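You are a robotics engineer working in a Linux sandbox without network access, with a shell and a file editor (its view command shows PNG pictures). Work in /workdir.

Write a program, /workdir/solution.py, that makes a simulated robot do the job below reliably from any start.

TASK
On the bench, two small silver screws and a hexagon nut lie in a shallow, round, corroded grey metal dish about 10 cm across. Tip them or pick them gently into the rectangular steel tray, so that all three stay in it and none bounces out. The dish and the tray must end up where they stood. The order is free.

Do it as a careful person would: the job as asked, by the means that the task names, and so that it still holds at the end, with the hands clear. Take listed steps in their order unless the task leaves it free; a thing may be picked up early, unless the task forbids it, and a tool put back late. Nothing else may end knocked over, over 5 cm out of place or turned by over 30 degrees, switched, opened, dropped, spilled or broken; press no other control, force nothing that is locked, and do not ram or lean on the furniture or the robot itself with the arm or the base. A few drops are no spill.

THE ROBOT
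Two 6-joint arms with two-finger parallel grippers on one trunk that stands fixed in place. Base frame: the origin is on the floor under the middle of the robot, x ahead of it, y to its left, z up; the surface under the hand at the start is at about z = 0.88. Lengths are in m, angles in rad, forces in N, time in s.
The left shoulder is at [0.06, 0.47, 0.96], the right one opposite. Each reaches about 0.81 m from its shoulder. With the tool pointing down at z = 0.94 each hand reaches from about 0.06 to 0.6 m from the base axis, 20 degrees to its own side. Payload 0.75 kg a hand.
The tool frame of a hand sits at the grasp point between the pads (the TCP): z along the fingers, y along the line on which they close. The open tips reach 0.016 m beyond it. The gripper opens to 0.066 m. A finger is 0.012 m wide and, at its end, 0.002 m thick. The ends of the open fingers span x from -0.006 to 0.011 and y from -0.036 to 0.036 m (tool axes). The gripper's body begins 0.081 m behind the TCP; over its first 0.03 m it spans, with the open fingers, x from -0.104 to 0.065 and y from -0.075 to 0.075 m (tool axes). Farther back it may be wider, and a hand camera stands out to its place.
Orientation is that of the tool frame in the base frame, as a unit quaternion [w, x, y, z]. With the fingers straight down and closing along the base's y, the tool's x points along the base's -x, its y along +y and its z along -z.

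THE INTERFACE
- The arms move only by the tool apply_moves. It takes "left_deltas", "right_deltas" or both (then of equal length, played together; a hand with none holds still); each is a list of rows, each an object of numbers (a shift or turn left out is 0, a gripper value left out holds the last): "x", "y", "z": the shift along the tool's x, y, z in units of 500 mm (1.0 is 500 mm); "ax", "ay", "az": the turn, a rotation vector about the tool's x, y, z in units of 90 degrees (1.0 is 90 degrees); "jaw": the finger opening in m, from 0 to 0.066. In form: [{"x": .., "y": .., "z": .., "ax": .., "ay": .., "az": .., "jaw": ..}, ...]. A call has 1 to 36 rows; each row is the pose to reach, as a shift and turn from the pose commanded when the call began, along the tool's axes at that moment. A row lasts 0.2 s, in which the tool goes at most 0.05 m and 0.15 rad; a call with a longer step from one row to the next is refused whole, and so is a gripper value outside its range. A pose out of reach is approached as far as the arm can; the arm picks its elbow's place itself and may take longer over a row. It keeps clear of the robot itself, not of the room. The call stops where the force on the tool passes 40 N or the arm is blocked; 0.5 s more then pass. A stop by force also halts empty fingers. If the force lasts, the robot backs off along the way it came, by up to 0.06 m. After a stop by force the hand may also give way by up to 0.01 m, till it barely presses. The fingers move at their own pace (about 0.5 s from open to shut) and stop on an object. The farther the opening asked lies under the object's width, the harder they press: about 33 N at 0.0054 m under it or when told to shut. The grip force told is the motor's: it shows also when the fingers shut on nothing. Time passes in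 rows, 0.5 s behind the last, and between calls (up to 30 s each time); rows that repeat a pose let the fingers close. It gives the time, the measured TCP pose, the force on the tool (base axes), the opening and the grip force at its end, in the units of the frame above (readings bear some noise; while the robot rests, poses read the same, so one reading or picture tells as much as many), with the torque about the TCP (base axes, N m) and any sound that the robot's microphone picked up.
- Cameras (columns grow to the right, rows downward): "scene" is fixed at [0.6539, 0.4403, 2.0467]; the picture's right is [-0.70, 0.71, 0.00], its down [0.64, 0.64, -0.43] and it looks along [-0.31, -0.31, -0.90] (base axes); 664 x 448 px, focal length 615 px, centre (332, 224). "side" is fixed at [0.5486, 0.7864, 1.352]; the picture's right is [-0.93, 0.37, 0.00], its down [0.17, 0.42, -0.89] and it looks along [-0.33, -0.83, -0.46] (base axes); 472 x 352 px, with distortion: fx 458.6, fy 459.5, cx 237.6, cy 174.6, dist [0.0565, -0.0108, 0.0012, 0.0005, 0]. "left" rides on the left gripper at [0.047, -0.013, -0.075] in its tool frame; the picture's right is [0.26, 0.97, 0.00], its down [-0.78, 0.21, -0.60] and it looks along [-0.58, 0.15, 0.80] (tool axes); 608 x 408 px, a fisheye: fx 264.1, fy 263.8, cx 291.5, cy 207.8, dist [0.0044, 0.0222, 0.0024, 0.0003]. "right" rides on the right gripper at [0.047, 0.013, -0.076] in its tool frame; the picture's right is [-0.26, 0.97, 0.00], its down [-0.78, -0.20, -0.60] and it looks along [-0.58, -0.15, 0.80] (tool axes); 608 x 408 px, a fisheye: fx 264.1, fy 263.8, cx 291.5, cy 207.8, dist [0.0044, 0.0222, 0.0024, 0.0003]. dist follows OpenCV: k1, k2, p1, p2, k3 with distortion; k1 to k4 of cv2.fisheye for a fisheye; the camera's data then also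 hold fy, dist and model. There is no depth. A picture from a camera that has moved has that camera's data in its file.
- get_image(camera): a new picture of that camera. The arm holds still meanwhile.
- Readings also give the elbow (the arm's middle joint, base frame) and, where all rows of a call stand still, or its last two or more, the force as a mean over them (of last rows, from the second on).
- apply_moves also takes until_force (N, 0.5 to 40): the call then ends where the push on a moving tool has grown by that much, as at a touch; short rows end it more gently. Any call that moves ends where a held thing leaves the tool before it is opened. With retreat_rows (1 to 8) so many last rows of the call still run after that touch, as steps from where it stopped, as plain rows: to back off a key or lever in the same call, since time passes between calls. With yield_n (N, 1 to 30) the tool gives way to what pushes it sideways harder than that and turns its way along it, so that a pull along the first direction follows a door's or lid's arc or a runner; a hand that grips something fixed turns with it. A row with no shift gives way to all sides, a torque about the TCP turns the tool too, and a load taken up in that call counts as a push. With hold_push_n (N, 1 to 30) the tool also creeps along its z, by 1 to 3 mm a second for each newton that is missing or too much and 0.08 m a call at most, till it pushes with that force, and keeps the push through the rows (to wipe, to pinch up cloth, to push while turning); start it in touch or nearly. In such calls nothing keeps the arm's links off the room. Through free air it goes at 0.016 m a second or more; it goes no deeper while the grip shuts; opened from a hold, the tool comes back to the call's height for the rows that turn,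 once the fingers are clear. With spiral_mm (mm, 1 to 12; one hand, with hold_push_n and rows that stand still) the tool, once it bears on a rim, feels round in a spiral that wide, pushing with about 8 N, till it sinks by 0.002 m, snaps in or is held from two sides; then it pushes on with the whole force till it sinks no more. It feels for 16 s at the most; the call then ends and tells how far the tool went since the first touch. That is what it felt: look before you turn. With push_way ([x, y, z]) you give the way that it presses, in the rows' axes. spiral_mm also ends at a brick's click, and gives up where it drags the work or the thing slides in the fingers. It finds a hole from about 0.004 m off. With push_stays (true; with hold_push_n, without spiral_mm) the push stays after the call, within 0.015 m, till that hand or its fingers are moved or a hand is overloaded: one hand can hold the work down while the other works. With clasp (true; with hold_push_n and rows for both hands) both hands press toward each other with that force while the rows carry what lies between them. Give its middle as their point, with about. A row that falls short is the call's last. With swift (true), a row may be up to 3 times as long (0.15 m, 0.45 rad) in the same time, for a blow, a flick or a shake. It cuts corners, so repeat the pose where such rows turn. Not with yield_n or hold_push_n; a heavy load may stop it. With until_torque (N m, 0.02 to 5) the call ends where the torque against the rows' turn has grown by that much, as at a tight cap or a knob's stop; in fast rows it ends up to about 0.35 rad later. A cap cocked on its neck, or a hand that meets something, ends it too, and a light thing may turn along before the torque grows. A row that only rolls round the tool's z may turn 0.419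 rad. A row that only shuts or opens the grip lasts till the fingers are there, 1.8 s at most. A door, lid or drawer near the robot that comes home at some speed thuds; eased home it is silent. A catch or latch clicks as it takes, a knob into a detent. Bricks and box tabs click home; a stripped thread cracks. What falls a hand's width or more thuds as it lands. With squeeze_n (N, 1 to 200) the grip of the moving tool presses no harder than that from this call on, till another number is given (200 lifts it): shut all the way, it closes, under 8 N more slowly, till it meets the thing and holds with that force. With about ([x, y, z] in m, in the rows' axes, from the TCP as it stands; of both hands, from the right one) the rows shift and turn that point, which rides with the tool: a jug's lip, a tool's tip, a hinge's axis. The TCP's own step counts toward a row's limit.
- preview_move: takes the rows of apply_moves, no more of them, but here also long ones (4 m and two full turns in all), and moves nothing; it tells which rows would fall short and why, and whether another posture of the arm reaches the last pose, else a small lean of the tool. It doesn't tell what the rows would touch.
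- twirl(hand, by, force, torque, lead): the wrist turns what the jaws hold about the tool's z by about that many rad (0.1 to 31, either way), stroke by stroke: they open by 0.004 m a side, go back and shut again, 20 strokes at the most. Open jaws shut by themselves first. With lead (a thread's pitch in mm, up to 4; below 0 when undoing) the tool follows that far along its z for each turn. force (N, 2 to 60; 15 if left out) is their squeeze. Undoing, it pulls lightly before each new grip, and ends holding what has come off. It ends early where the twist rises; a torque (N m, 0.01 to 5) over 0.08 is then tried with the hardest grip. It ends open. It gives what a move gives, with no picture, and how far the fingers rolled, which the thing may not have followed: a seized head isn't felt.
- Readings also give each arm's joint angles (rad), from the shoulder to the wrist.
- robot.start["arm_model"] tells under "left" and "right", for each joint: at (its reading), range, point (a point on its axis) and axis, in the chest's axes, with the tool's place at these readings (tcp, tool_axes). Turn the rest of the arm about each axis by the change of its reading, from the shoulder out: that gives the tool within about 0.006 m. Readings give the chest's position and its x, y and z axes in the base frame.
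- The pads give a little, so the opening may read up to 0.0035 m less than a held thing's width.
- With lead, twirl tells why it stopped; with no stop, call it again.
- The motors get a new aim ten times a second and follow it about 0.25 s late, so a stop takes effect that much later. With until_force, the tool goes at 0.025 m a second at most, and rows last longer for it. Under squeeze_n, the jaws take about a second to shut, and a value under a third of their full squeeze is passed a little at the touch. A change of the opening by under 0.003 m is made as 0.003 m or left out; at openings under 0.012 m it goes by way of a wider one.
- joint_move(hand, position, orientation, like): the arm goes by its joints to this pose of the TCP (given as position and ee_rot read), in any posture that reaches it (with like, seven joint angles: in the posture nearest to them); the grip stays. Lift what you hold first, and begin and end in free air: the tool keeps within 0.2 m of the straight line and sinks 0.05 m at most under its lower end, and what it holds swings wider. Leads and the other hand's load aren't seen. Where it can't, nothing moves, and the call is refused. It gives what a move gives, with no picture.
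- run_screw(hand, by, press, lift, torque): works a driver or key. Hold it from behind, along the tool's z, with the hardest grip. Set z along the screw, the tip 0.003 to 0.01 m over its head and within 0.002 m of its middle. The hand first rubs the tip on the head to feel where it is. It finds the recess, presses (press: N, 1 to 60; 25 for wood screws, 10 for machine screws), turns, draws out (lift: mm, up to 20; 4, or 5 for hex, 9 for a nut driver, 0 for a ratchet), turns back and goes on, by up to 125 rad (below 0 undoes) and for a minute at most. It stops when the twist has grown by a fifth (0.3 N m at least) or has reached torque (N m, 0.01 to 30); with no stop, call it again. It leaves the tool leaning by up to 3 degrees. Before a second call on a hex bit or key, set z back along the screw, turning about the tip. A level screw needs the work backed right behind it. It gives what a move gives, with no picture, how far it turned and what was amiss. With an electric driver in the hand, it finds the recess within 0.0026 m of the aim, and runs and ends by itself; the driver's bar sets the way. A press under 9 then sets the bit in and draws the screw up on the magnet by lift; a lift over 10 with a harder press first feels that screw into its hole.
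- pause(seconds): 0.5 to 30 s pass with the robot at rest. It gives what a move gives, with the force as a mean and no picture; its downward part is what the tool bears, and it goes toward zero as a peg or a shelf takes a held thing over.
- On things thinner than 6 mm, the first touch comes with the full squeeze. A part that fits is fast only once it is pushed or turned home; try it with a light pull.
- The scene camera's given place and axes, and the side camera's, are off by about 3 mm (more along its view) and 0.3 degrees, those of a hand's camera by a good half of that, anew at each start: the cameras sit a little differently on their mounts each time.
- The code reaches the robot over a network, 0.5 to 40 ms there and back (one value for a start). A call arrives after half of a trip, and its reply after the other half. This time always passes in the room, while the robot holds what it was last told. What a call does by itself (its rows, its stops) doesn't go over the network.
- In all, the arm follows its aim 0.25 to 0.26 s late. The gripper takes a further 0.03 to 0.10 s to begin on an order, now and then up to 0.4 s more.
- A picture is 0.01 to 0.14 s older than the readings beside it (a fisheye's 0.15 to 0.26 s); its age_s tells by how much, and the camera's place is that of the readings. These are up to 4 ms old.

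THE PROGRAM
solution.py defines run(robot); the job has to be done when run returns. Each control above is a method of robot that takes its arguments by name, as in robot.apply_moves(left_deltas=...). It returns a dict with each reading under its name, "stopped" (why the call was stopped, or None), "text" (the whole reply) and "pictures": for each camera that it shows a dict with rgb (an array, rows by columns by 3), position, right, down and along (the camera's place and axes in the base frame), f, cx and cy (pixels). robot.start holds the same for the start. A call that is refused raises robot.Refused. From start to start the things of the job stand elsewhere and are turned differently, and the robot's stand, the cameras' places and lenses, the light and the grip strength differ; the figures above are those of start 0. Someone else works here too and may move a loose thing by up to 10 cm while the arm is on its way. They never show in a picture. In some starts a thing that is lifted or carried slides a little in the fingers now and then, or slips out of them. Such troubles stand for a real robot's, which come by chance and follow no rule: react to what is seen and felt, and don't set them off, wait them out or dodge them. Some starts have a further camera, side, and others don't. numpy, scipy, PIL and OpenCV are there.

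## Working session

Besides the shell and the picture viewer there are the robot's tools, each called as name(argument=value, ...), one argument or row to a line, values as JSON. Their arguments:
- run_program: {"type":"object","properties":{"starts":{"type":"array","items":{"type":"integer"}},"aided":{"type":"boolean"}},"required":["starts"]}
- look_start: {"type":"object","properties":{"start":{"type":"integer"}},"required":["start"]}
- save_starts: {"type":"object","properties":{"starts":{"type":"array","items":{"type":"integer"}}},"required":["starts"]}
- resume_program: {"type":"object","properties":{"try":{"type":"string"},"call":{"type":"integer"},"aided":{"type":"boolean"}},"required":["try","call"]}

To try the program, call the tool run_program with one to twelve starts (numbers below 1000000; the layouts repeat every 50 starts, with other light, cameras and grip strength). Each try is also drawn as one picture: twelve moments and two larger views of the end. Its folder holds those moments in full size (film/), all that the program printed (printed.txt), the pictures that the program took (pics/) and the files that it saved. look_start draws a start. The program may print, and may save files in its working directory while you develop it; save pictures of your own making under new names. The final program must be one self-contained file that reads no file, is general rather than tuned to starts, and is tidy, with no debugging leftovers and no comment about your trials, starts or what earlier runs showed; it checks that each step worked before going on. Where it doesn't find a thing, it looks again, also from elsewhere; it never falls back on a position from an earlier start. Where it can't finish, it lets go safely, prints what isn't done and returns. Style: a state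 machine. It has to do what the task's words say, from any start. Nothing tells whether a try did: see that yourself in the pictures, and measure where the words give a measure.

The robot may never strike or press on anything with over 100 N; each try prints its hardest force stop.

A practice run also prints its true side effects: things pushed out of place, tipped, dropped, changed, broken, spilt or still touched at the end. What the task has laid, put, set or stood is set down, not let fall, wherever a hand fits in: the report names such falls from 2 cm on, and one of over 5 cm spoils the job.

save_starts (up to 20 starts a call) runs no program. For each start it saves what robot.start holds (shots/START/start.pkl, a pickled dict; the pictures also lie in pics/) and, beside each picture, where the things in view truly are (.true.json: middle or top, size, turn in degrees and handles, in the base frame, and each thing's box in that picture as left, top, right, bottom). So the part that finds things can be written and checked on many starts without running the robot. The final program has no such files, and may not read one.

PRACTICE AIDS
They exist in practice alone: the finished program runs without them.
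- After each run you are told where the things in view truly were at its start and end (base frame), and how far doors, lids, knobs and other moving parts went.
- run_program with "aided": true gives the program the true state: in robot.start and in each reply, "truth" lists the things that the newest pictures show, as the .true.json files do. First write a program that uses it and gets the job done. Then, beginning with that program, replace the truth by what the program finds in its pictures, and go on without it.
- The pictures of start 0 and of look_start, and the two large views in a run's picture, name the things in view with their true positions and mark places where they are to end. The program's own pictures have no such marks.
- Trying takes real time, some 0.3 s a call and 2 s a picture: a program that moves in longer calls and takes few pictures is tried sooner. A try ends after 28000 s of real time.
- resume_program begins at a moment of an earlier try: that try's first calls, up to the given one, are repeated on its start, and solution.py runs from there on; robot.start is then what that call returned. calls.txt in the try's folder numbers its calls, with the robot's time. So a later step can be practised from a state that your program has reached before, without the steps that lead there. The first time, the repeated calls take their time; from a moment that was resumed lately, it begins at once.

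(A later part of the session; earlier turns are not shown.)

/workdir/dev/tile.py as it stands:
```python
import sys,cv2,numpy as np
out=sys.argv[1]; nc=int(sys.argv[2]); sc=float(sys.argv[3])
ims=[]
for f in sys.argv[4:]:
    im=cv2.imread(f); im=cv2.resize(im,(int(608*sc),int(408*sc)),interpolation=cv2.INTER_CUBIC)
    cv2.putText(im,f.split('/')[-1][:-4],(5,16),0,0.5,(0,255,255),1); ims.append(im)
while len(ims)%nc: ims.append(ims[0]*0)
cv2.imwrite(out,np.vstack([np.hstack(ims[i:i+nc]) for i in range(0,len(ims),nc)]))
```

View /tmp/m.png

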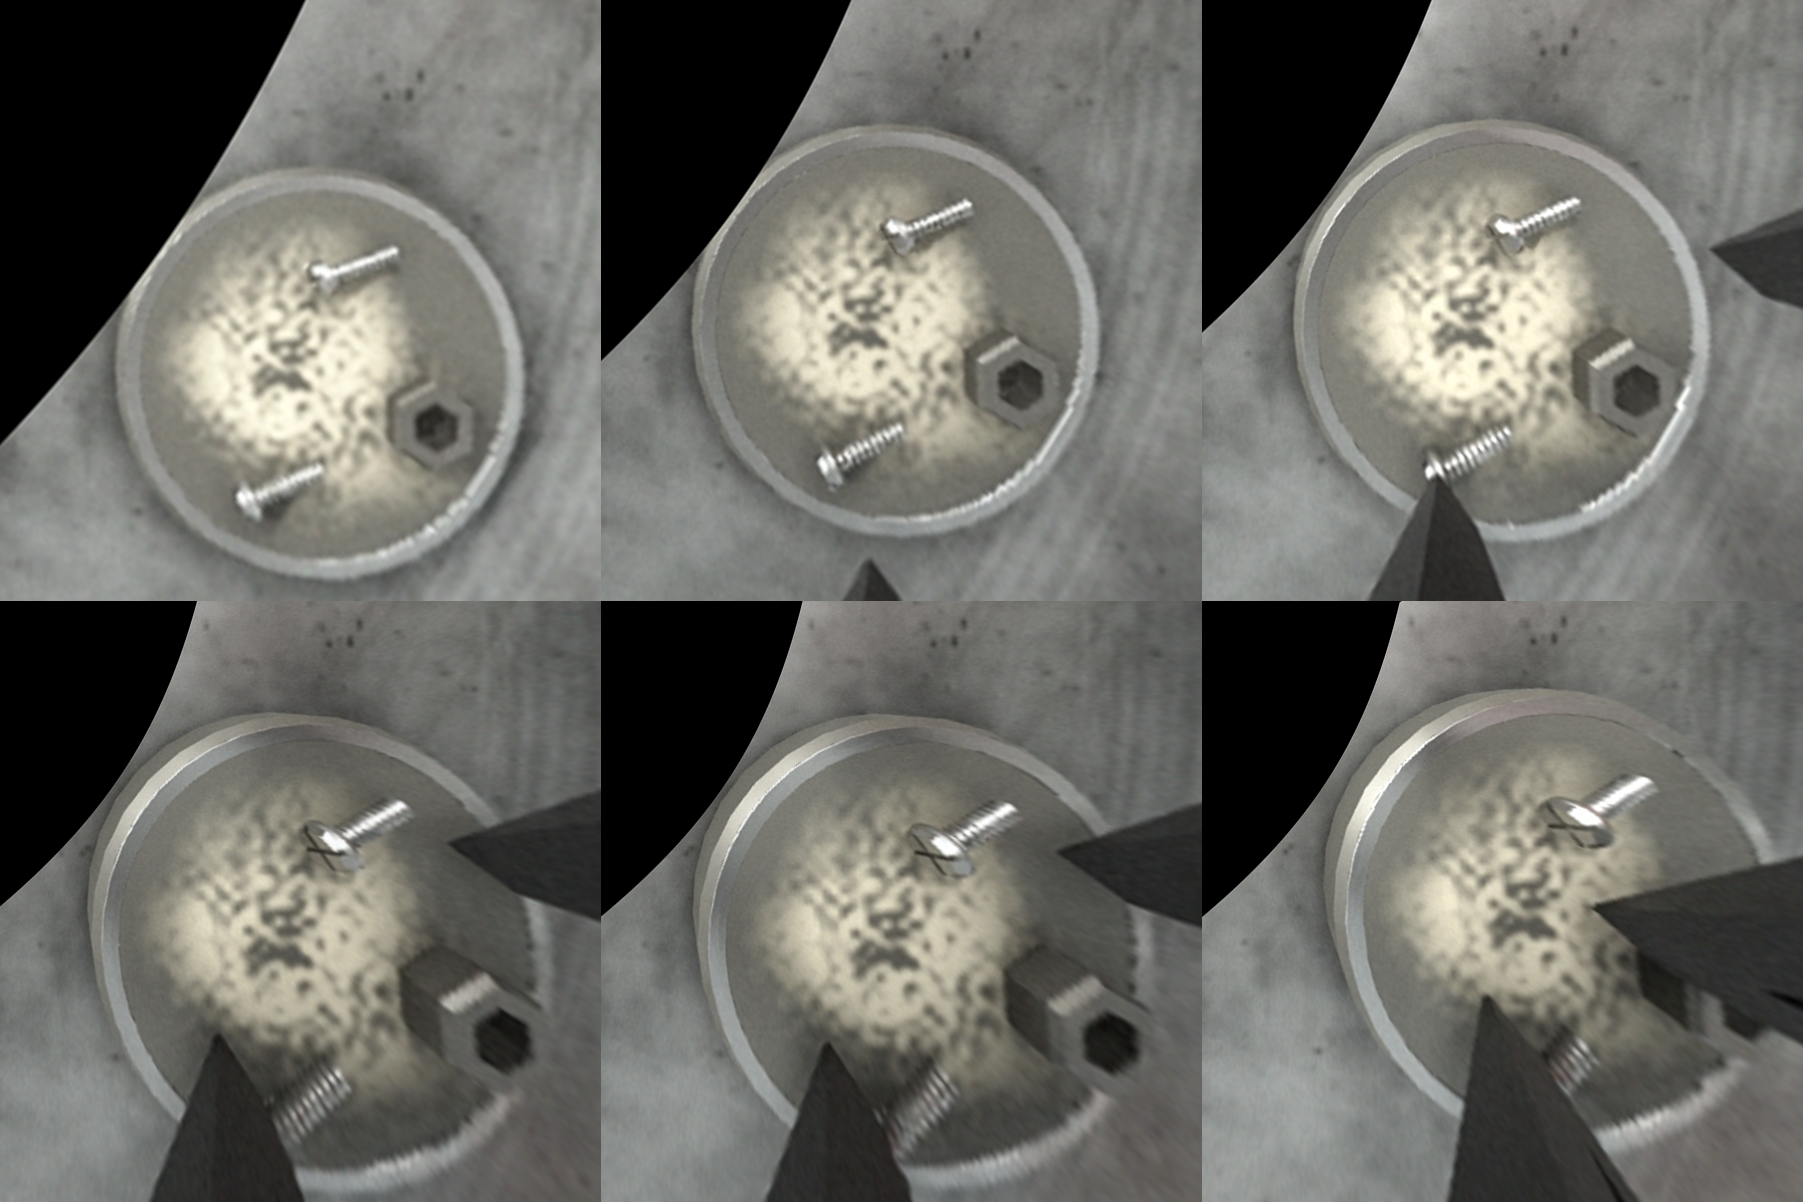

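```bash
cd /workdir; cat > dev/probe_head.py <<'E'
import numpy as np, pickle
from scipy.spatial.transform import Rotation as Rot
def quat(q): return Rot.from_quat([q[1],q[2],q[3],q[0]]).as_matrix()
DOWN=np.array([[-1.,0,0],[0,1,0],[0,0,-1]])
def ori(head,tilt,roll=0):
    return Rot.from_euler('z',head,degrees=True).as_matrix()@Rot.from_euler('y',-tilt,degrees=True).as_matrix()@DOWN@Rot.from_euler('z',roll,degrees=True).as_matrix()
class Arm:
    def __init__(s,robot,side,log):
        s.r=robot;s.side=side;s.log=log
        s.p=np.array(robot.start[side+'_position']);s.R=quat(robot.start[side+'_ee_rot'])
    def go(s,p,R,jaw=None,v=0.03,hold=0,**kw):
        p=np.array(p,float)
        d=s.R.T@(p-s.p);w=Rot.from_matrix(s.R.T@R).as_rotvec()
        n=int(max(1,np.ceil(np.linalg.norm(d)/v),np.ceil(np.linalg.norm(w)/0.12)))
        rows=[]
        for i in list(range(1,n+1))+[n]*hold:
            a=d*i/n/0.5;b=w*i/n/(np.pi/2)
            r=dict(x=a[0],y=a[1],z=a[2],ax=b[0],ay=b[1],az=b[2])
            if jaw is not None:r['jaw']=jaw
            rows.append({k:float(x) for k,x in r.items()})
        o=s.r.apply_moves(**{s.side+'_deltas':rows},**kw)
        s.p=p;s.R=R
        o['cmd']=(s.side,p,R)
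        print('cmd',p.round(4),'err',((np.array(o[s.side+'_position'])-p)*1000).round(1),np.degrees(Rot.from_matrix(quat(o[s.side+'_ee_rot'])@R.T).as_rotvec()).round(1),o['stopped'],o[s.side+'_contact_force'],o[s.side+'_gripper_width'],o[s.side+'_finger_force'])
        s.log.append(o)
        return o
E
cat dev/probe_head.py > solution.py; cat >> solution.py <<'E'
def run(robot):
    log=[robot.start]
    tr={t['name']:t for t in robot.start['truth']}
    D=np.array(tr['corroded end plate']['centre']);D[2]=.892
    T=np.array(tr['steel parts tray']['centre']);T[2]=.882
    L=Arm(robot,'left',log);R=Arm(robot,'right',log)
    o=R.go([0.25,-0.3,1.1],DOWN)
    def shot(c):
        o=robot.get_image(camera=c);log.append(o);return o
    h=np.degrees(np.arctan2(D[1]-.47,D[0]-.06))
    d=np.hypot(D[1]-.47,D[0]-.06)
    t=float(np.degrees(np.arcsin(np.clip((d-0.575)/0.2,0.1,0.7))))+5
    rad=np.array([np.cos(np.radians(h)),np.sin(np.radians(h)),0]);tan=np.array([-rad[1],rad[0],0])
    L.go(D+[0,0,.13]-rad*.06,ori(h,t),jaw=0.04); shot('left')
    L.go(L.p,L.R,hold=2);shot('left')
    for off in ([-.06,0,.10],[-.04,0,.08],[-.02,0,.06],[0,0,.05],[0,0.004,.05],[0,0.012,.05],[0,0.004,.05],[0,-0.012,.05],[0,0,.06],[0,0,.075],[0,0,.05],[-.01,0,.05]):
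        L.go(D+rad*off[0]+tan*off[1]+[0,0,off[2]],ori(h,t),hold=2);shot('left')
    L.go(D-rad*.04+[0,0,.08],ori(h+30,t),hold=2);shot('left')
    L.go(D-rad*.04+[0,0,.08],ori(h-30,t),hold=2);shot('left')
    L.go(D-rad*.04+[0,0,.08],ori(h,t,80),hold=2);shot('left')
    h=np.degrees(np.arctan2(T[1]-.47,T[0]-.06));rad=np.array([np.cos(np.radians(h)),np.sin(np.radians(h)),0])
    for off in ([-.06,.13],[-.03,.09],[0,.06]):
        L.go(T+rad*off[0]+[0,0,off[1]],ori(h,0),hold=2);shot('left')
    L.go(T+[0,0,.07],ori(h,25),hold=2);shot('left')
    pickle.dump(log,open('log.pkl','wb'))
E
```

```text
(no output)
```

run_program(
  starts=[0,1,6,9],
  aided=true,
)

```text
start 0: the program ran to its end; ended at 36 s after 43 calls; force stops 0; side effects: none; picture: runs/004_start0/film.png
truly, at the start (base frame, m): loose screw middle [0.437, 0.047, 0.896], turned -90.0 degrees; steel parts tray middle [0.395, 0.3, 0.891], turned 157.0 degrees; loose screw middle [0.418, -0.007, 0.896], turned 129.0 degrees; large nut middle [0.455, 0.01, 0.896], turned -90.0 degrees; corroded end plate middle [0.43, 0.02, 0.886], turned -90.0 degrees; fitted regulator middle [0.591, 0.3, 1.022], turned -90.0 degrees; regulator screw middle [0.601, 0.276, 1.009], turned -90.0 degrees; regulator screw middle [0.601, 0.323, 1.009], turned -90.0 degrees; shaft nut middle [0.615, 0.08, 1.026], turned -70.0 degrees; ribbed pulley middle [0.615, 0.08, 1.017], turned -70.0 degrees; bright rotor middle [0.613, -0.06, 0.929], turned -90.0 degrees; pulley-up alternator middle [0.615, 0.08, 0.956], turned -70.0 degrees; upper right drawer middle [0.391, -0.148, 0.736], slid to 0.0 (shut 0.0, open 0.32); clean alternator middle [0.62, 0.3, 0.956], turned -90.0 degrees; rusty rotor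 middle [0.613, -0.18, 0.929], turned -90.0 degrees; upper middle drawer middle [0.391, 0.377, 0.736], slid to 0.0 (shut 0.0, open 0.32)
truly, at the end (base frame, m): loose screw middle [0.437, 0.047, 0.896], turned -90.0 degrees; steel parts tray middle [0.395, 0.3, 0.891], turned 157.0 degrees; loose screw middle [0.418, -0.007, 0.896], turned 129.0 degrees; large nut middle [0.455, 0.01, 0.896], turned -90.0 degrees; fitted regulator middle [0.591, 0.3, 1.022], turned -90.0 degrees; regulator screw middle [0.601, 0.323, 1.009], turned -90.0 degrees; regulator screw middle [0.601, 0.276, 1.009], turned -90.0 degrees; upper middle drawer middle [0.391, 0.377, 0.736], slid to 0.0 (shut 0.0, open 0.32); clean alternator middle [0.62, 0.3, 0.956], turned -90.0 degrees; corroded end plate middle [0.43, 0.02, 0.886], turned -90.0 degrees; pulley-up alternator middle [0.615, 0.08, 0.956], turned -70.0 degrees; ribbed pulley middle [0.615, 0.08, 1.017], turned -70.0 degrees; shaft nut middle [0.615, 0.08, 1.026], turned -70.0 degrees; wire brush middle [0.752, 0.241, 0.903], turned -88.0 degrees; lower middle drawer middle [0.391, 0.377, 0.592], slid to 0.0 (shut 0.0, open 0.32); upper right drawer middle [0.391, -0.148, 0.736], slid to 0.0 (shut 0.0, open 0.32)
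truly, parts that move: upper right drawer slides from 0 (shut) to 320 (open) mm: 0 at the start, 0 to 0 on the way, 0 at the end; upper middle drawer slides from 0 (shut) to 320 (open) mm: 0 at the start, 0 to 0 on the way, 0 at the end; lower right drawer slides from 0 (shut) to 320 (open) mm: 0 at the start, 0 to 0 on the way, 0 at the end; lower middle drawer slides from 0 (shut) to 320 (open) mm: 0 at the start, 0 to 0 on the way, 0 at the end
cmd [ 0.25 -0.3   1.1 ] err [ 1.9  1.8 -1.5] [ 0.2  0.2 -0.1] None [8.6, 8.0, 5.0] 0.066 0.0
cmd [0.3919 0.0663 1.022 ] err [-0.6  4.2  0.8] [0.3 0.1 0.6] None [-11.4, 15.2, -5.7] 0.04 0.1
cmd [0.3919 0.0663 1.022 ] err [-0.3  3.1  0.3] [0.2 0.1 0.5] None [-12.1, 14.5, -5.3] 0.04 0.1
cmd [0.3919 0.0663 0.992 ] err [1.3 0.5 5.4] [-0.3 -0.4  0.4] None [2.9, -3.0, 6.0] 0.04 0.0
cmd [0.4046 0.0509 0.972 ] err [-1.2  3.5  1.2] [0.3 0.1 0.4] None [-12.8, 15.7, -3.0] 0.04 0.0
cmd [0.4173 0.0354 0.952 ] err [-1.6  2.8  0.7] [0.3 0.1 0.3] None [-13.4, 16.2, -3.5] 0.04 0.2
cmd [0.43  0.02  0.942] err [-0.6  1.3  1.2] [-0.1 -0.1  0.3] None [-16.7, 21.0, -6.3] 0.04 0.1
cmd [0.4331 0.0225 0.942 ] err [-1.2  0.1  1.3] [-0.1 -0.1  0.3] None [-18.4, 19.9, -5.1] 0.04 0.1
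cmd [0.4393 0.0276 0.942 ] err [-1.7 -0.6  1.1] [-0.1 -0.1  0.2] None [-16.3, 18.9, -4.5] 0.04 0.1
cmd [0.4331 0.0225 0.942 ] err [0.7 0.8 0.9] [-0.  -0.   0.2] None [-16.7, 21.6, -6.7] 0.04 0.1
cmd [0.4207 0.0124 0.942 ] err [0.6 0.9 1. ] [-0.1 -0.1  0.2] None [-11.2, 15.6, -3.5] 0.04 0.0
cmd [0.43  0.02  0.952] err [-1.6 -0.6  0.3] [ 0.1 -0.1  0.2] None [-18.2, 20.7, -6.3] 0.04 0.1
cmd [0.43  0.02  0.967] err [-1.4 -0.5  0.6] [ 0.1 -0.1  0.2] None [-17.7, 21.4, -7.2] 0.04 0.1
cmd [0.43  0.02  0.942] err [-0.9 -1.1  1.2] [ 0.1 -0.1  0.2] None [5.6, -7.6, 6.3] 0.04 0.1
cmd [0.4236 0.0277 0.942 ] err [ -1.1  -0.1 -17.7] [1.6 1.1 0.2] None [18.4, -22.6, 2.7] 0.04 0.0
cmd [0.4046 0.0509 0.972 ] err [  2.   -1.1 -16.2] [1.2 1.  0.1] None [15.5, -19.9, 1.5] 0.04 0.1
cmd [0.4046 0.0509 0.972 ] err [-0.6  0.1 -5. ] [0.5 0.3 0.2] None [-11.5, 12.1, -6.7] 0.04 0.1
cmd [0.4046 0.0509 0.972 ] err [  1.    0.4 -14. ] [1.4 1.2 0.4] None [15.9, -18.0, 3.0] 0.04 0.1
cmd [0.3415 0.3272 1.012 ] err [ 1.2 -2.  -3.9] [ 0.   0.7 -0.3] None [10.7, -6.9, 1.2] 0.04 0.0
cmd [0.3682 0.3136 0.972 ] err [-3.3  0.6  0.8] [-0.   0.5 -0.3] None [-10.7, 5.1, -1.3] 0.04 0.0
cmd [0.395 0.3   0.942] err [-3.6  1.2 -0.2] [-0.   0.5 -0.3] None [-11.5, 5.5, -1.4] 0.04 0.0
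cmd [0.395 0.3   0.952] err [-0.4 -1.  -5.2] [ 0.2  1.2 -0.1] None [12.6, -8.4, 0.2] 0.04 0.1

start 1: the program ran to its end; ended at 35 s after 43 calls; force stops 0; side effects: none; picture: runs/004_start1/film.png
truly, at the start (base frame, m): loose screw middle [0.437, -0.003, 0.896], turned -90.0 degrees; steel parts tray middle [0.397, 0.166, 0.891], turned 150.0 degrees; loose screw middle [0.418, -0.057, 0.896], turned 129.0 degrees; large nut middle [0.455, -0.04, 0.896], turned -90.0 degrees; corroded end plate middle [0.43, -0.03, 0.886], turned -90.0 degrees; fitted regulator middle [0.591, 0.25, 1.022], turned -90.0 degrees; regulator screw middle [0.601, 0.226, 1.009], turned -90.0 degrees; regulator screw middle [0.601, 0.273, 1.009], turned -90.0 degrees; shaft nut middle [0.615, 0.03, 1.026], turned -70.0 degrees; ribbed pulley middle [0.615, 0.03, 1.017], turned -70.0 degrees; clean alternator middle [0.62, 0.25, 0.956], turned -90.0 degrees; pulley-up alternator middle [0.615, 0.03, 0.956], turned -70.0 degrees; bright rotor middle [0.613, -0.11, 0.929], turned -90.0 degrees; upper right drawer middle [0.391, -0.198, 0.736], slid to 0.0 (shut 0.0, open 0.32); upper middle drawer middle [0.391, 0.327, 0.736], slid to 0.0 (shut 0.0, open 0.32); rusty rotor middle [0.613, -0.23, 0.929], turned -90.0 degrees
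truly, at the end (base frame, m): loose screw middle [0.437, -0.003, 0.896], turned -90.0 degrees; steel parts tray middle [0.397, 0.166, 0.891], turned 150.0 degrees; loose screw middle [0.418, -0.057, 0.896], turned 129.0 degrees; large nut middle [0.455, -0.04, 0.896], turned -90.0 degrees; corroded end plate middle [0.43, -0.03, 0.886], turned -90.0 degrees; regulator screw middle [0.601, 0.226, 1.009], turned -90.0 degrees; fitted regulator middle [0.591, 0.25, 1.022], turned -90.0 degrees; clean alternator middle [0.62, 0.25, 0.956], turned -90.0 degrees; regulator screw middle [0.601, 0.273, 1.009], turned -90.0 degrees; pulley-up alternator middle [0.615, 0.03, 0.956], turned -70.0 degrees; ribbed pulley middle [0.615, 0.03, 1.017], turned -70.0 degrees; upper middle drawer middle [0.391, 0.327, 0.736], slid to 0.0 (shut 0.0, open 0.32); shaft nut middle [0.615, 0.03, 1.026], turned -70.0 degrees; bright rotor middle [0.613, -0.11, 0.929], turned -90.0 degrees; wire brush middle [0.752, 0.191, 0.903], turned -88.0 degrees; lower middle drawer middle [0.391, 0.327, 0.592], slid to 0.0 (shut 0.0, open 0.32)
truly, parts that move: upper right drawer slides from 0 (shut) to 320 (open) mm: 0 at the start, 0 to 0 on the way, 0 at the end; upper middle drawer slides from 0 (shut) to 320 (open) mm: 0 at the start, 0 to 0 on the way, 0 at the end; lower right drawer slides from 0 (shut) to 320 (open) mm: 0 at the start, 0 to 0 on the way, 0 at the end; lower middle drawer slides from 0 (shut) to 320 (open) mm: 0 at the start, 0 to 0 on the way, 0 at the end
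cmd [ 0.25 -0.3   1.1 ] err [ 1.1  1.4 -0.1] [ 0.2  0.1 -0.2] None [7.1, 8.5, 4.3] 0.0661 0.0
cmd [0.3943 0.0182 1.022 ] err [-3.   4.2  2. ] [0.3 0.  0.2] None [-13.7, 19.1, -6.8] 0.04 0.0
cmd [0.3943 0.0182 1.022 ] err [-2.1  2.9  1.6] [0.2 0.1 0.1] None [-13.0, 17.4, -4.7] 0.04 0.0
cmd [0.3943 0.0182 0.992 ] err [-0.5  0.4  7.2] [-0.4 -0.4  0. ] None [2.9, -4.7, 8.6] 0.04 0.0
cmd [0.4062 0.0022 0.972 ] err [-2.9  3.1  2.1] [0.3 0.2 0.1] None [-15.0, 18.7, -4.3] 0.04 0.0
cmd [ 0.4181 -0.0139  0.952 ] err [-0.8  1.8  2.8] [-0.1 -0.2  0. ] None [-17.4, 22.9, -5.8] 0.04 0.1
cmd [ 0.43  -0.03   0.942] err [-0.9  1.2  0.9] [-0.1 -0.2  0. ] None [-20.6, 26.8, -6.9] 0.04 0.0
cmd [ 0.4332 -0.0276  0.942 ] err [-1.4  0.4  1.9] [-0.1 -0.2  0. ] None [-8.5, 10.3, -1.1] 0.04 0.1
cmd [ 0.4396 -0.0229  0.942 ] err [-0.1  0.9  1.7] [-0.1 -0.2  0. ] None [-10.1, 12.8, -2.8] 0.04 0.1
cmd [ 0.4332 -0.0276  0.942 ] err [1.7 1.9 1.6] [-0.2 -0.1 -0. ] None [-13.5, 19.5, -5.1] 0.04 0.1
cmd [ 0.4204 -0.0371  0.942 ] err [1.4 0.8 2.4] [-0.2 -0.1 -0. ] None [-16.9, 26.6, -5.7] 0.04 0.1
cmd [ 0.43  -0.03   0.952] err [-1.  -0.7  0.8] [ 0.  -0.1  0.2] None [-19.3, 24.8, -7.5] 0.04 0.1
cmd [ 0.43  -0.03   0.967] err [-1.6  0.1  0. ] [ 0.  -0.1  0.2] None [-19.3, 25.7, -8.1] 0.04 0.1
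cmd [ 0.43  -0.03   0.942] err [-1.  -0.8 -0.7] [ 0.1 -0.   0. ] None [8.4, -12.0, 6.8] 0.04 0.0
cmd [ 0.4241 -0.022   0.942 ] err [ -1.4  -0.  -22.2] [1.8 1.2 0.1] None [16.3, -23.1, -0.1] 0.04 0.1
cmd [0.4062 0.0022 0.972 ] err [  1.7  -0.5 -19.8] [1.8 0.8 0. ] None [8.2, -9.6, -3.5] 0.04 0.0
cmd [0.4062 0.0022 0.972 ] err [-1.4  0.5  0.8] [ 0.1 -0.  -0.1] None [-17.6, 19.0, -6.6] 0.04 0.0
cmd [0.4062 0.0022 0.972 ] err [  1.3   0.3 -18.7] [1.6 1.1 0.4] None [17.8, -25.2, 3.0] 0.04 0.0
cmd [0.3524 0.2062 1.012 ] err [ 1.7 -2.6 -7.7] [ 0.7  0.6 -0.4] None [13.7, -13.0, 1.8] 0.04 0.0
cmd [0.3747 0.1861 0.972 ] err [-1.3  0.8  3.6] [ 0.1 -0.1 -0.1] None [-12.2, 11.0, -2.2] 0.04 0.0
cmd [0.397 0.166 0.942] err [-3.   2.2  3.1] [ 0.1  0.1 -0.1] None [-13.1, 10.9, -1.3] 0.04 0.1
cmd [0.397 0.166 0.952] err [ 0.8 -0.4 -9.1] [0.7 1.1 0.1] None [13.6, -13.2, -0.8] 0.04 0.1

start 6: the program ran to its end; ended at 36 s after 43 calls; force stops 0; side effects: none; picture: runs/004_start6/film.png
truly, at the start (base frame, m): loose screw middle [0.487, -0.003, 0.896], turned -90.0 degrees; steel parts tray middle [0.501, 0.21, 0.891], turned 0.0 degrees; loose screw middle [0.468, -0.057, 0.896], turned 129.0 degrees; large nut middle [0.505, -0.04, 0.896], turned -90.0 degrees; corroded end plate middle [0.48, -0.03, 0.886], turned -90.0 degrees; fitted regulator middle [0.641, 0.25, 1.022], turned -90.0 degrees; regulator screw middle [0.651, 0.226, 1.009], turned -90.0 degrees; regulator screw middle [0.651, 0.273, 1.009], turned -90.0 degrees; shaft nut middle [0.665, 0.03, 1.026], turned -70.0 degrees; ribbed pulley middle [0.665, 0.03, 1.017], turned -70.0 degrees; clean alternator middle [0.67, 0.25, 0.956], turned -90.0 degrees; upper right drawer middle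 [0.441, -0.198, 0.736], slid to 0.0 (shut 0.0, open 0.32); pulley-up alternator middle [0.665, 0.03, 0.956], turned -70.0 degrees; bright rotor middle [0.663, -0.11, 0.929], turned -90.0 degrees; upper middle drawer middle [0.441, 0.327, 0.736], slid to 0.0 (shut 0.0, open 0.32)
truly, at the end (base frame, m): loose screw middle [0.487, -0.003, 0.896], turned -90.0 degrees; steel parts tray middle [0.501, 0.21, 0.891], turned 0.0 degrees; loose screw middle [0.468, -0.057, 0.896], turned 129.0 degrees; large nut middle [0.505, -0.04, 0.896], turned -90.0 degrees; fitted regulator middle [0.641, 0.25, 1.022], turned -90.0 degrees; regulator screw middle [0.651, 0.226, 1.009], turned -90.0 degrees; clean alternator middle [0.67, 0.25, 0.956], turned -90.0 degrees; regulator screw middle [0.651, 0.273, 1.009], turned -90.0 degrees; upper middle drawer middle [0.441, 0.327, 0.736], slid to 0.0 (shut 0.0, open 0.32); pulley-up alternator middle [0.665, 0.03, 0.956], turned -70.0 degrees; corroded end plate middle [0.48, -0.03, 0.886], turned -90.0 degrees; ribbed pulley middle [0.665, 0.03, 1.017], turned -70.0 degrees; shaft nut middle [0.665, 0.03, 1.026], turned -70.0 degrees; wire brush middle [0.802, 0.191, 0.903], turned -88.0 degrees; bright rotor middle [0.663, -0.11, 0.929], turned -90.0 degrees; lower middle drawer middle [0.441, 0.327, 0.592], slid to 0.0 (shut 0.0, open 0.32)
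truly, parts that move: upper right drawer slides from 0 (shut) to 320 (open) mm: 0 at the start, 0 to 0 on the way, 0 at the end; upper middle drawer slides from 0 (shut) to 320 (open) mm: 0 at the start, 0 to 0 on the way, 0 at the end; lower right drawer slides from 0 (shut) to 320 (open) mm: 0 at the start, 0 to 0 on the way, 0 at the end; lower middle drawer slides from 0 (shut) to 320 (open) mm: 0 at the start, 0 to 0 on the way, 0 at the end
cmd [ 0.25 -0.3   1.1 ] err [ 2.6  2.7 -0.8] [ 0.2 -0.2 -0.2] None [9.6, 9.4, 6.2] 0.066 0.1
cmd [0.4414 0.0159 1.022 ] err [-3.8  1.8  0.2] [0.6 0.5 0.1] None [-14.7, 16.7, -6.2] 0.04 0.1
cmd [0.4414 0.0159 1.022 ] err [-2.4  0.8  1.1] [ 0.3  0.3 -0.2] None [-9.3, 10.1, -2.4] 0.04 0.0
cmd [0.4414 0.0159 0.992 ] err [-0.7 -0.6  6.3] [-0.2 -0.2 -0.2] None [3.8, -4.3, 6.5] 0.04 0.1
cmd [4.543e-01 6.000e-04 9.720e-01] err [-2.5  1.3  1.3] [ 0.3  0.3 -0.2] None [-16.1, 18.4, -4.7] 0.04 0.0
cmd [ 0.4671 -0.0147  0.952 ] err [-1.7  0.6  1.2] [ 0.1  0.2 -0.3] None [-19.0, 22.4, -5.6] 0.04 0.0
cmd [ 0.48  -0.03   0.942] err [-1.4  0.1  1.6] [ 0.1  0.2 -0.3] None [-21.9, 24.1, -5.9] 0.04 0.1
cmd [ 0.4831 -0.0274  0.942 ] err [-1.9 -0.9  0.6] [ 0.3  0.2 -0.1] None [-20.2, 23.9, -4.9] 0.04 0.0
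cmd [ 0.4892 -0.0223  0.942 ] err [-1.3 -0.2  0.4] [ 0.3  0.2 -0.3] None [-19.0, 20.4, -4.6] 0.04 0.1
cmd [ 0.4831 -0.0274  0.942 ] err [0.8 1.1 0.4] [ 0.2  0.3 -0.1] None [-8.1, 10.0, -0.6] 0.04 0.0
cmd [ 0.4708 -0.0377  0.942 ] err [0.3 0.8 0.7] [ 0.1  0.3 -0.2] None [-17.4, 22.4, -5.0] 0.04 0.0
cmd [ 0.48  -0.03   0.952] err [-1.4 -0.2 -0.7] [ 0.3  0.2 -0.1] None [-20.7, 24.6, -6.1] 0.04 0.1
cmd [ 0.48  -0.03   0.967] err [-1.6  0.3  0.5] [ 0.2  0.1 -0.1] None [-22.2, 25.9, -7.8] 0.04 0.1
cmd [ 0.48  -0.03   0.942] err [-0.7 -0.8  1. ] [ 0.3  0.2 -0.1] None [8.1, -11.3, 6.2] 0.04 0.1
cmd [ 0.4736 -0.0223  0.942 ] err [ -0.8  -0.5 -22.2] [ 1.8  1.5 -0.3] None [22.6, -26.7, 1.9] 0.04 0.1
cmd [4.543e-01 6.000e-04 9.720e-01] err [  1.3   0.1 -21.6] [ 1.6  1.1 -0.1] None [8.4, -10.4, -4.5] 0.04 0.0
cmd [4.543e-01 6.000e-04 9.720e-01] err [-1.5  0.7  0.5] [0.1 0.1 0.1] None [-20.2, 18.8, -6.4] 0.04 0.1
cmd [4.543e-01 6.000e-04 9.720e-01] err [  1.4   0.2 -20.2] [1.6 1.6 0.3] None [18.7, -22.8, 1.7] 0.04 0.1
cmd [0.4493 0.2405 1.012 ] err [  2.5  -2.1 -10.6] [ 0.2  0.9 -0.2] None [18.1, -10.6, 3.5] 0.04 0.0
cmd [0.4752 0.2252 0.972 ] err [-3.8  1.9  0.7] [-0.2  0.3 -0.3] None [-17.2, 9.1, -4.2] 0.04 0.0
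cmd [0.501 0.21  0.942] err [-3.5  1.8  0.7] [-0.2  0.3 -0.3] None [-18.7, 11.6, -3.1] 0.04 0.0
cmd [0.501 0.21  0.952] err [ -0.2  -0.9 -12.2] [ 0.4  1.6 -0.1] None [17.5, -9.8, 1.3] 0.04 0.0

start 9: the program ran to its end; ended at 35 s after 43 calls; force stops 0; side effects: none; picture: runs/004_start9/film.png
truly, at the start (base frame, m): loose screw middle [0.487, -0.053, 0.896], turned -90.0 degrees; steel parts tray middle [0.475, 0.123, 0.891], turned 6.0 degrees; loose screw middle [0.468, -0.107, 0.896], turned 129.0 degrees; large nut middle [0.505, -0.09, 0.896], turned -90.0 degrees; corroded end plate middle [0.48, -0.08, 0.886], turned -90.0 degrees; fitted regulator middle [0.641, 0.2, 1.022], turned -90.0 degrees; shaft nut middle [0.665, -0.02, 1.026], turned -70.0 degrees; ribbed pulley middle [0.665, -0.02, 1.017], turned -70.0 degrees; bright rotor middle [0.663, -0.16, 0.929], turned -90.0 degrees; upper right drawer middle [0.441, -0.248, 0.736], slid to 0.0 (shut 0.0, open 0.32); pulley-up alternator middle [0.665, -0.02, 0.956], turned -70.0 degrees; rusty rotor middle [0.663, -0.28, 0.929], turned -90.0 degrees; upper middle drawer middle [0.441, 0.277, 0.736], slid to 0.0 (shut 0.0, open 0.32); clean alternator middle [0.67, 0.2, 0.956], turned -90.0 degrees
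truly, at the end (base frame, m): loose screw middle [0.487, -0.053, 0.896], turned -90.0 degrees; steel parts tray middle [0.475, 0.123, 0.891], turned 6.0 degrees; loose screw middle [0.468, -0.107, 0.896], turned 129.0 degrees; large nut middle [0.505, -0.09, 0.896], turned -90.0 degrees; fitted regulator middle [0.641, 0.2, 1.022], turned -90.0 degrees; corroded end plate middle [0.48, -0.08, 0.886], turned -90.0 degrees; clean alternator middle [0.67, 0.2, 0.956], turned -90.0 degrees; pulley-up alternator middle [0.665, -0.02, 0.956], turned -70.0 degrees; ribbed pulley middle [0.665, -0.02, 1.017], turned -70.0 degrees; shaft nut middle [0.665, -0.02, 1.026], turned -70.0 degrees; upper middle drawer middle [0.441, 0.277, 0.736], slid to 0.0 (shut 0.0, open 0.32); wire brush middle [0.802, 0.141, 0.903], turned -88.0 degrees; bright rotor middle [0.663, -0.16, 0.929], turned -90.0 degrees; lower middle drawer middle [0.441, 0.277, 0.592], slid to 0.0 (shut 0.0, open 0.32); upper right drawer middle [0.441, -0.248, 0.736], slid to 0.0 (shut 0.0, open 0.32); rusty rotor middle [0.663, -0.28, 0.929], turned -90.0 degrees
truly, parts that move: upper right drawer slides from 0 (shut) to 320 (open) mm: 0 at the start, 0 to 0 on the way, 0 at the end; upper middle drawer slides from 0 (shut) to 320 (open) mm: 0 at the start, 0 to 0 on the way, 0 at the end; lower right drawer slides from 0 (shut) to 320 (open) mm: 0 at the start, 0 to 0 on the way, 0 at the end; lower middle drawer slides from 0 (shut) to 320 (open) mm: 0 at the start, 0 to 0 on the way, 0 at the end
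cmd [ 0.25 -0.3   1.1 ] err [ 1.2  2.5 -1.1] [-0.3  0.5  0.3] None [7.3, 8.9, 7.8] 0.0659 0.1
cmd [ 0.4436 -0.0323  1.022 ] err [-2.5  1.6  1.2] [0.6 0.3 0.1] None [-12.6, 16.1, -5.2] 0.0399 0.1
cmd [ 0.4436 -0.0323  1.022 ] err [-2.2  0.5  1.8] [ 0.4  0.4 -0. ] None [-13.3, 15.0, -4.5] 0.0399 0.1
cmd [ 0.4436 -0.0323  0.992 ] err [-0.8 -0.7  7.1] [-0.4 -0.2 -0. ] None [1.8, -3.8, 6.5] 0.0399 0.1
cmd [ 0.4557 -0.0482  0.972 ] err [-2.1  1.1 -1. ] [ 0.4  0.4 -0. ] None [-14.6, 17.1, -1.9] 0.0399 0.1
cmd [ 0.4679 -0.0641  0.952 ] err [-1.6  0.3  0.3] [ 0.   0.2 -0.1] None [-17.1, 21.2, -4.5] 0.0399 0.1
cmd [ 0.48  -0.08   0.942] err [-0.8 -0.6  0.8] [ 0.   0.2 -0.1] None [-20.8, 24.5, -3.9] 0.0399 0.0
cmd [ 0.4832 -0.0776  0.942 ] err [-1.3 -1.1  1. ] [ 0.   0.2 -0.1] None [-15.9, 19.0, -3.1] 0.0399 0.1
cmd [ 0.4895 -0.0727  0.942 ] err [-1.  -1.1  1. ] [ 0.   0.2 -0.1] None [-11.7, 12.5, -1.9] 0.0399 0.0
cmd [ 0.4832 -0.0776  0.942 ] err [0.8 0.5 1. ] [-0.   0.1  0.1] None [-10.3, 13.2, -1.9] 0.0399 0.2
cmd [ 0.4705 -0.0873  0.942 ] err [1.3 0.9 0.9] [-0.   0.1  0.1] None [-10.3, 14.1, -1.6] 0.0399 0.1
cmd [ 0.48  -0.08   0.952] err [-1.6 -0.6 -5.7] [0.4 0.4 0. ] None [-12.9, 16.6, -4.6] 0.0399 0.1
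cmd [ 0.48  -0.08   0.967] err [-1.3 -0.4 -7.3] [0.6 0.6 0. ] None [-14.8, 18.3, -6.3] 0.0399 0.1
cmd [ 0.48  -0.08   0.942] err [-0.9 -0.7  0.3] [ 0.2  0.1 -0. ] None [7.3, -10.5, 5.2] 0.0399 0.0
cmd [ 0.4739 -0.0721  0.942 ] err [ -1.   -0.6 -23.9] [1.7 1.4 0. ] None [20.5, -26.5, 0.3] 0.0399 0.1
cmd [ 0.4557 -0.0482  0.972 ] err [  0.1   0.9 -24.2] [ 1.9  1.1 -0. ] None [-0.6, 2.5, -7.8] 0.0399 0.0
cmd [ 0.4557 -0.0482  0.972 ] err [-2.3  0.7  2.2] [-0.2  0.1  0. ] None [-20.9, 19.2, -5.4] 0.0399 0.1
cmd [ 0.4557 -0.0482  0.972 ] err [  1.9   0.6 -19.8] [ 1.5  1.5 -0.1] None [17.7, -22.4, 1.2] 0.0399 0.1
cmd [0.429  0.1615 1.012 ] err [ -0.2  -0.8 -14. ] [ 0.9  1.5 -0.3] None [2.8, -3.4, -6.3] 0.0399 0.2
cmd [0.452  0.1422 0.972 ] err [-2.4  1.2  2.7] [-0.1  0.4 -0.2] None [-14.5, 12.4, -3.2] 0.0399 0.1
cmd [0.475 0.123 0.942] err [-1.3  0.3  2.2] [-0.2  0.2 -0.2] None [-21.9, 17.9, -6.7] 0.0399 0.0
cmd [0.475 0.123 0.952] err [ -0.3  -0.5 -12.9] [ 0.9  1.7 -0.3] None [16.3, -13.1, 1.1] 0.0399 0.1
```

```bash
cd /workdir; cat >> dev/geo.py <<'E'
class Kin:
    def __init__(s,start,side):
        m=start['arm_model'][side]; k=[i for i,a in enumerate(m['axis']) if np.linalg.norm(a)>.5]; s.k=k
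        o=np.array(start['chest position']); 
        s.at=np.array(m['at'])[k]; s.pt=np.array(m['point'])[k]+o; s.ax=np.array(m['axis'])[k]; s.ax/=np.linalg.norm(s.ax,axis=1)[:,None]
        s.rng=np.array(m['range'])[k]; s.p=np.array(m['tcp'])+o; s.R=Rot.from_matrix(np.array(m['tool_axes']).T).as_matrix()
    def fk(s,q,jac=False):
        R=np.eye(3);t=np.zeros(3);A=[];P=[]
        for a,p,d in zip(s.ax,s.pt,q-s.at):
            A.append(R@a);P.append(R@p+t)
            r=cv2.Rodrigues(a*d)[0]; t=t+R@(p-r@p); R=R@r
        p=R@s.p+t
        if not jac: return p,R@s.R
        A=np.array(A);J=np.vstack([np.cross(A,p-np.array(P)).T,A.T]); return p,R@s.R,J
    def ik(s,p,R,q):
        q=q.copy()
        for _ in range(60):
            a,B,J=s.fk(q,True); e=np.r_[p-a,Rot.from_matrix(R@B.T).as_rotvec()]
            if np.abs(e).max()<1e-6: break
            d=np.linalg.solve(J.T@J+1e-5*np.eye(6),J.T@e); q+=d*min(1,.3/np.abs(d).max())
        return q
E
cat > /tmp/a.py <<'E'
import sys; sys.path.insert(0,'dev')
from geo import *
np.set_printoptions(precision=1,suppress=True,linewidth=200)
for r in ('004_start1','004_start9'):
    log=pickle.load(open(f'runs/{r}/log.pkl','rb'))
    K=Kin(log[0],'left'); qp=K.at
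    for o in log[2:]:
        if 'cmd' not in o: continue
        q=np.array(o['left_joint angles'])[K.k]; qc=K.ik(o['cmd'][1],o['cmd'][2],q)
        p,R=K.fk(q)
        print('q',np.round(q,2).tolist(),'dq',(q-qp)*1000,'err',(q-qc)*1000,'fk',(p-o['left_position'])*1000); qp=q
E
python3 /tmp/a.py
```

```text
q [0.94, 0.5, 1.01, -0.0, 1.31, 0.0] dq [  60.2  373.1 -307.    -2.3 -392.8 -871.4] err [  1.  -16.2  19.1  -2.9   3.3   3.6] fk [ 0.1 -0.2 -0.1]
q [0.94, 0.5, 1.01, -0.0, 1.31, 0.0] dq [ 0.  3. -3.  0. -2.  0.] err [  1.  -13.2  16.1  -2.9   1.3   3.6] fk [-0.2  0.2 -0.1]
q [0.94, 0.5, 1.09, -0.0, 1.21, 0.0] dq [  0.   0.  83.   0. -99.  -1.] err [  1.  -11.5  -3.9  -2.9   3.5   2.6] fk [ 0.3 -0.1  0.4]
q [0.94, 0.58, 1.03, -0.0, 1.21, 0.0] dq [  0.  86. -63.   0.  -7.   0.] err [  1.1 -15.2  18.7  -2.9   0.7   2.6] fk [ 0.4  0.1 -0.1]
q [0.93, 0.69, 0.92, -0.0, 1.21, 0.0] dq [  -1.  101. -109.    1.    2.   -2.] err [  0.1 -12.4  16.   -1.9  -5.5   0.6] fk [-0.2  0.  -0.8]
q [0.93, 0.8, 0.76, -0.0, 1.26, 0.0] dq [   0.  112. -165.   -1.   52.    2.] err [  0.1 -12.6  23.   -2.9 -13.2   2.6] fk [ 0.4  0.3 -0.6]
q [0.93, 0.8, 0.75, 0.0, 1.26, -0.0] dq [-5.  1. -8.  3.  5. -7.] err [  2.2 -11.7  15.1  -2.3  -8.3   3.1] fk [ 0.1 -0.2  0.4]
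q [0.91, 0.8, 0.74, 0.0, 1.27, -0.02] dq [-16.   6.  -7.   5.   4. -18.] err [ 0.6 -6.4  9.5 -2.1 -5.   0.1] fk [-0.2 -0.3 -0.8]
q [0.92, 0.8, 0.74, 0.0, 1.27, -0.01] dq [10.  0.  0. -2.  0. 11.] err [-3.8 -5.7  8.1  0.7 -4.3 -3.9] fk [-0.3 -0.1 -0.7]
q [0.95, 0.81, 0.73, -0.01, 1.28, 0.02] dq [ 30.   3. -12. -10.   7.  31.] err [-2.4 -3.4 -2.5  0.2  2.  -2.8] fk [-0.2 -0.1  0.5]
q [0.94, 0.81, 0.7, -0.0, 1.31, 0.0] dq [-16.   2. -32.   4.  31. -16.] err [ 3.1 -3.5  2.8 -2.9 -2.1  3.6] fk [-0.1 -0.1  0.5]
q [0.94, 0.82, 0.64, -0.0, 1.36, 0.0] dq [  0.   7. -57.   0.  54.   0.] err [ 3.1 -6.5 14.8 -2.9 -7.   3.7] fk [-0.1 -0.1 -0.8]
q [0.94, 0.82, 0.73, -0.0, 1.28, 0.0] dq [  0.  -2.  87.   0. -83.   0.] err [ 3.1  4.4 -6.  -2.9  4.8  3.6] fk [-0.  -0.1 -0.1]
q [0.94, 0.79, 0.84, -0.0, 1.23, 0.0] dq [  0. -23. 108.   0. -49.   0.] err [ 3.1 40.  -6.2 -2.9  5.3  3.6] fk [-0.3  0.  -0.4]
q [0.99, 0.69, 0.92, -0.19, 1.3, 0.61] dq [  56. -106.   87. -184.   70.  604.] err [ -1.2  41.6 -12.3  -3.6   5.5  -2.7] fk [ 0.2  0.1 -0.3]
q [0.88, 0.64, 0.94, 0.18, 1.29, -0.61] dq [ -117.   -47.    19.   367.    -7. -1218.] err [ 2.3 -5.3  6.7 -3.3 -1.4 -0.1] fk [ 0.1 -0.1 -0.1]
q [0.93, 0.64, 1.0, -0.0, 1.21, -1.39] dq [  56.   -2.   63. -183.  -82. -780.] err [-2.2 37.3 -8.4 -2.   5.9  5.3] fk [ 0.5  0.1 -0.4]
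q [0.74, 0.15, 1.57, -0.0, 1.44, -0.0] dq [-194. -489.  562.    0.  232. 1389.] err [ 3.8 23.6 -8.  -3.  -0.9 -1.4] fk [ 0.2 -0.3  0.8]
q [0.74, 0.24, 1.54, -0.0, 1.36, -0.0] dq [ -1.  91. -26.   0. -79.   0.] err [ 2.8 -7.3 -0.7 -3.   8.5 -1.4] fk [-0.3 -0.2 -0.3]
q [0.74, 0.36, 1.47, -0.0, 1.32, 0.0] dq [  0. 117. -71.   0. -44.   2.] err [  2.8 -13.1  10.4  -3.    5.3   0.6] fk [-0.2 -0.2 -0.2]
q [0.73, 0.14, 1.85, 0.0, 0.74, -0.0] dq [  -6. -216.  384.    6. -582.   -3.] err [-3.2 24.9 -6.3  3.1  6.3 -2.5] fk [ 0.2  0.9 -0.5]
q [0.92, 0.52, 1.1, -0.0, 0.82, 0.01] dq [ -119.6   353.8  -166.9    -5.7  -897.8 -1033.2] err [ 3.2 -5.4  0.  -4.8 19.1  7.6] fk [-0.5  0.2 -0.3]
q [0.92, 0.52, 1.09, 0.0, 0.82, 0.0] dq [ 0.  4. -6.  5. -4. -5.] err [ 3.2 -1.4 -6.   0.2 15.1  2.6] fk [-0.3 -0.6 -0.3]
q [0.92, 0.53, 1.17, 0.0, 0.72, 0.0] dq [ -2.   7.  77.   2. -99.  -2.] err [ 1.2 -6.5 -9.1  2.2  8.4  0.6] fk [ 0.1 -0.1 -0.2]
q [0.92, 0.63, 1.09, 0.0, 0.72, -0.0] dq [  0.  96. -77.   0.  -2.  -2.] err [ 1.2 -2.7  5.3  2.2  7.  -1.4] fk [-0.  -0.  -0.4]
q [0.92, 0.73, 0.98, 0.0, 0.72, 0.0] dq [   0.   99. -111.    0.    5.    2.] err [ 1.2 -3.3  5.4  2.2  0.6  0.6] fk [ 0.  -0.1 -0.5]
q [0.92, 0.84, 0.81, 0.0, 0.79, 0.0] dq [   0.  112. -175.   -2.   63.    0.] err [ 1.2  2.2 -6.2  0.1  6.6  0.6] fk [ 0.1  0.1 -0.6]
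q [0.92, 0.84, 0.81, 0.01, 0.79, -0.01] dq [-5.  0. -2.  7.  2. -9.] err [ 3.3  2.2 -8.   0.5  8.5  1.7] fk [-0.6 -0.4 -0.2]
q [0.9, 0.84, 0.8, 0.02, 0.79, -0.03] dq [-14.   0.  -1.  12.   0. -19.] err [ 3.6  1.5 -7.8 -0.7  7.8  2.9] fk [-0.7 -0.5  0.3]
q [0.91, 0.84, 0.8, 0.01, 0.79, -0.01] dq [  8.   0.   0. -10.   0.  16.] err [-2.7  2.2 -9.   2.5  8.5 -1.3] fk [0.5 0.2 0.3]
q [0.94, 0.84, 0.8, -0.02, 0.79, 0.03] dq [ 28.   0.   0. -26.   0.  38.] err [-3.2  1.5 -7.8  3.   7.8 -3.6] fk [0.2 0.1 0.4]
q [0.92, 0.84, 0.79, -0.0, 0.81, 0.0] dq [-15.   2. -16.  15.  23. -24.] err [ 3.2  7.9  1.4 -1.9  1.4  2.6] fk [-0.3 -0.2 -0.5]
q [0.92, 0.84, 0.74, 0.0, 0.86, 0.0] dq [ -2.   0. -49.   2.  50.  -2.] err [ 1.2 10.1 -1.8  0.1  3.4  0.6] fk [0.5 0.  0.6]
q [0.92, 0.84, 0.81, 0.0, 0.79, 0.0] dq [  0.   0.  66.   0. -73.   0.] err [ 1.2  4.2 -8.2  0.1  8.6  0.6] fk [ 0.2  0.1 -0.8]
q [0.92, 0.83, 0.9, 0.0, 0.74, 0.0] dq [  0. -14.  93.   2. -44.   0.] err [  1.2  42.8 -13.3   2.2  10.1   0.6] fk [-0.   0.2 -1. ]
q [1.04, 0.76, 0.92, -0.5, 0.96, 0.82] dq [ 118.  -65.   23. -501.  213.  820.] err [-1.1 34.7  5.9  0.7 -0.4 -0.4] fk [-0.1  0.3 -0.7]
q [0.8, 0.71, 0.93, 0.5, 0.96, -0.82] dq [ -239.   -47.     8.  1002.    -3. -1640.] err [  0.6 -11.9  13.3   3.4  -3.1   1.9] fk [0.5 0.2 0.7]
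q [0.92, 0.66, 1.08, 0.01, 0.72, -1.4] dq [ 116.  -49.  149. -494. -234. -585.] err [ -4.   35.9 -11.2  10.6  10.6  -9.4] fk [-0.5 -0.4 -0.2]
q [0.7, 0.46, 1.12, 0.0, 1.59, -0.01] dq [-220. -201.   42.   -4.  867. 1398.] err [-1.6 26.1  6.   5.  -1.7 -6.4] fk [ 0.3  0.4 -0.3]
q [0.7, 0.56, 1.04, 0.0, 1.55, -0.0] dq [  0.  95. -81.   0. -40.   2.] err [-1.6 -7.5  4.4  5.   7.4 -4.3] fk [ 0.3  0.3 -0.2]
q [0.7, 0.7, 0.88, 0.0, 1.55, -0.0] dq [   1.  146. -155.    0.    4.    0.] err [-0.6 -7.4  5.6  5.   1.2 -4.3] fk [-0.1 -0.   0.1]
q [0.7, 0.42, 1.45, 0.01, 0.87, -0.01] dq [  -1. -288.  564.    5. -679.   -5.] err [ -1.6  30.9 -13.8  10.1  15.6  -9.4] fk [ 0.2 -0.3 -0. ]
```

```bash
cd /workdir; ls runs/004_start1/pics/*left.png | xargs -n1 basename | tr '\n' ' '; python3 dev/tile.py /tmp/m.png 3 1 runs/004_start{1,6,9}/pics/009_left.png runs/004_start{1,6,9}/pics/015_left.png runs/004_start{1,6,9}/pics/039_left.png runs/004_start{0,6,9}/pics/043_left.png
```

```text
000_left.png 003_left.png 006_left.png 008_left.png 010_left.png 012_left.png 014_left.png 017_left.png 019_left.png 021_left.png 023_left.png 025_left.png 028_left.png 030_left.png 032_left.png 034_left.png 037_left.png 039_left.png 042_left.png 044_left.png 046_left.png 048_left.png [ WARN:0@0.016] global loadsave.cpp:275 findDecoder imread_('runs/004_start1/pics/009_left.png'): can't open/read file: check file path/integrity
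Traceback (most recent call last):
  File "/workdir/dev/tile.py", line 5, in <module>
    im=cv2.imread(f); im=cv2.resize(im,(int(608*sc),int(408*sc)),interpolation=cv2.INTER_CUBIC)
                         ~~~~~~~~~~^^^^^^^^^^^^^^^^^^^^^^^^^^^^^^^^^^^^^^^^^^^^^^^^^^^^^^^^^^^^
cv2.error: OpenCV(4.12.0) /io/opencv/modules/imgproc/src/resize.cpp:4208: error: (-215:Assertion failed) !ssize.empty() in function 'resize'
```

```bash
cd /workdir; cat > /tmp/a.py <<'E'
import sys; sys.path.insert(0,'dev')
from geo import *
rows=[]
for s in (1,6,9):
    log=pickle.load(open(f'runs/004_start{s}/log.pkl','rb'))
    P=[o['pictures']['left']['rgb'] for o in log[1:] if 'left' in o['pictures']]
    rows.append(np.hstack([P[3],P[17],P[19]]))
cv2.imwrite('/tmp/m.png',np.vstack(rows)[...,::-1])
E
python3 /tmp/a.py
```

```text
(no output)
```

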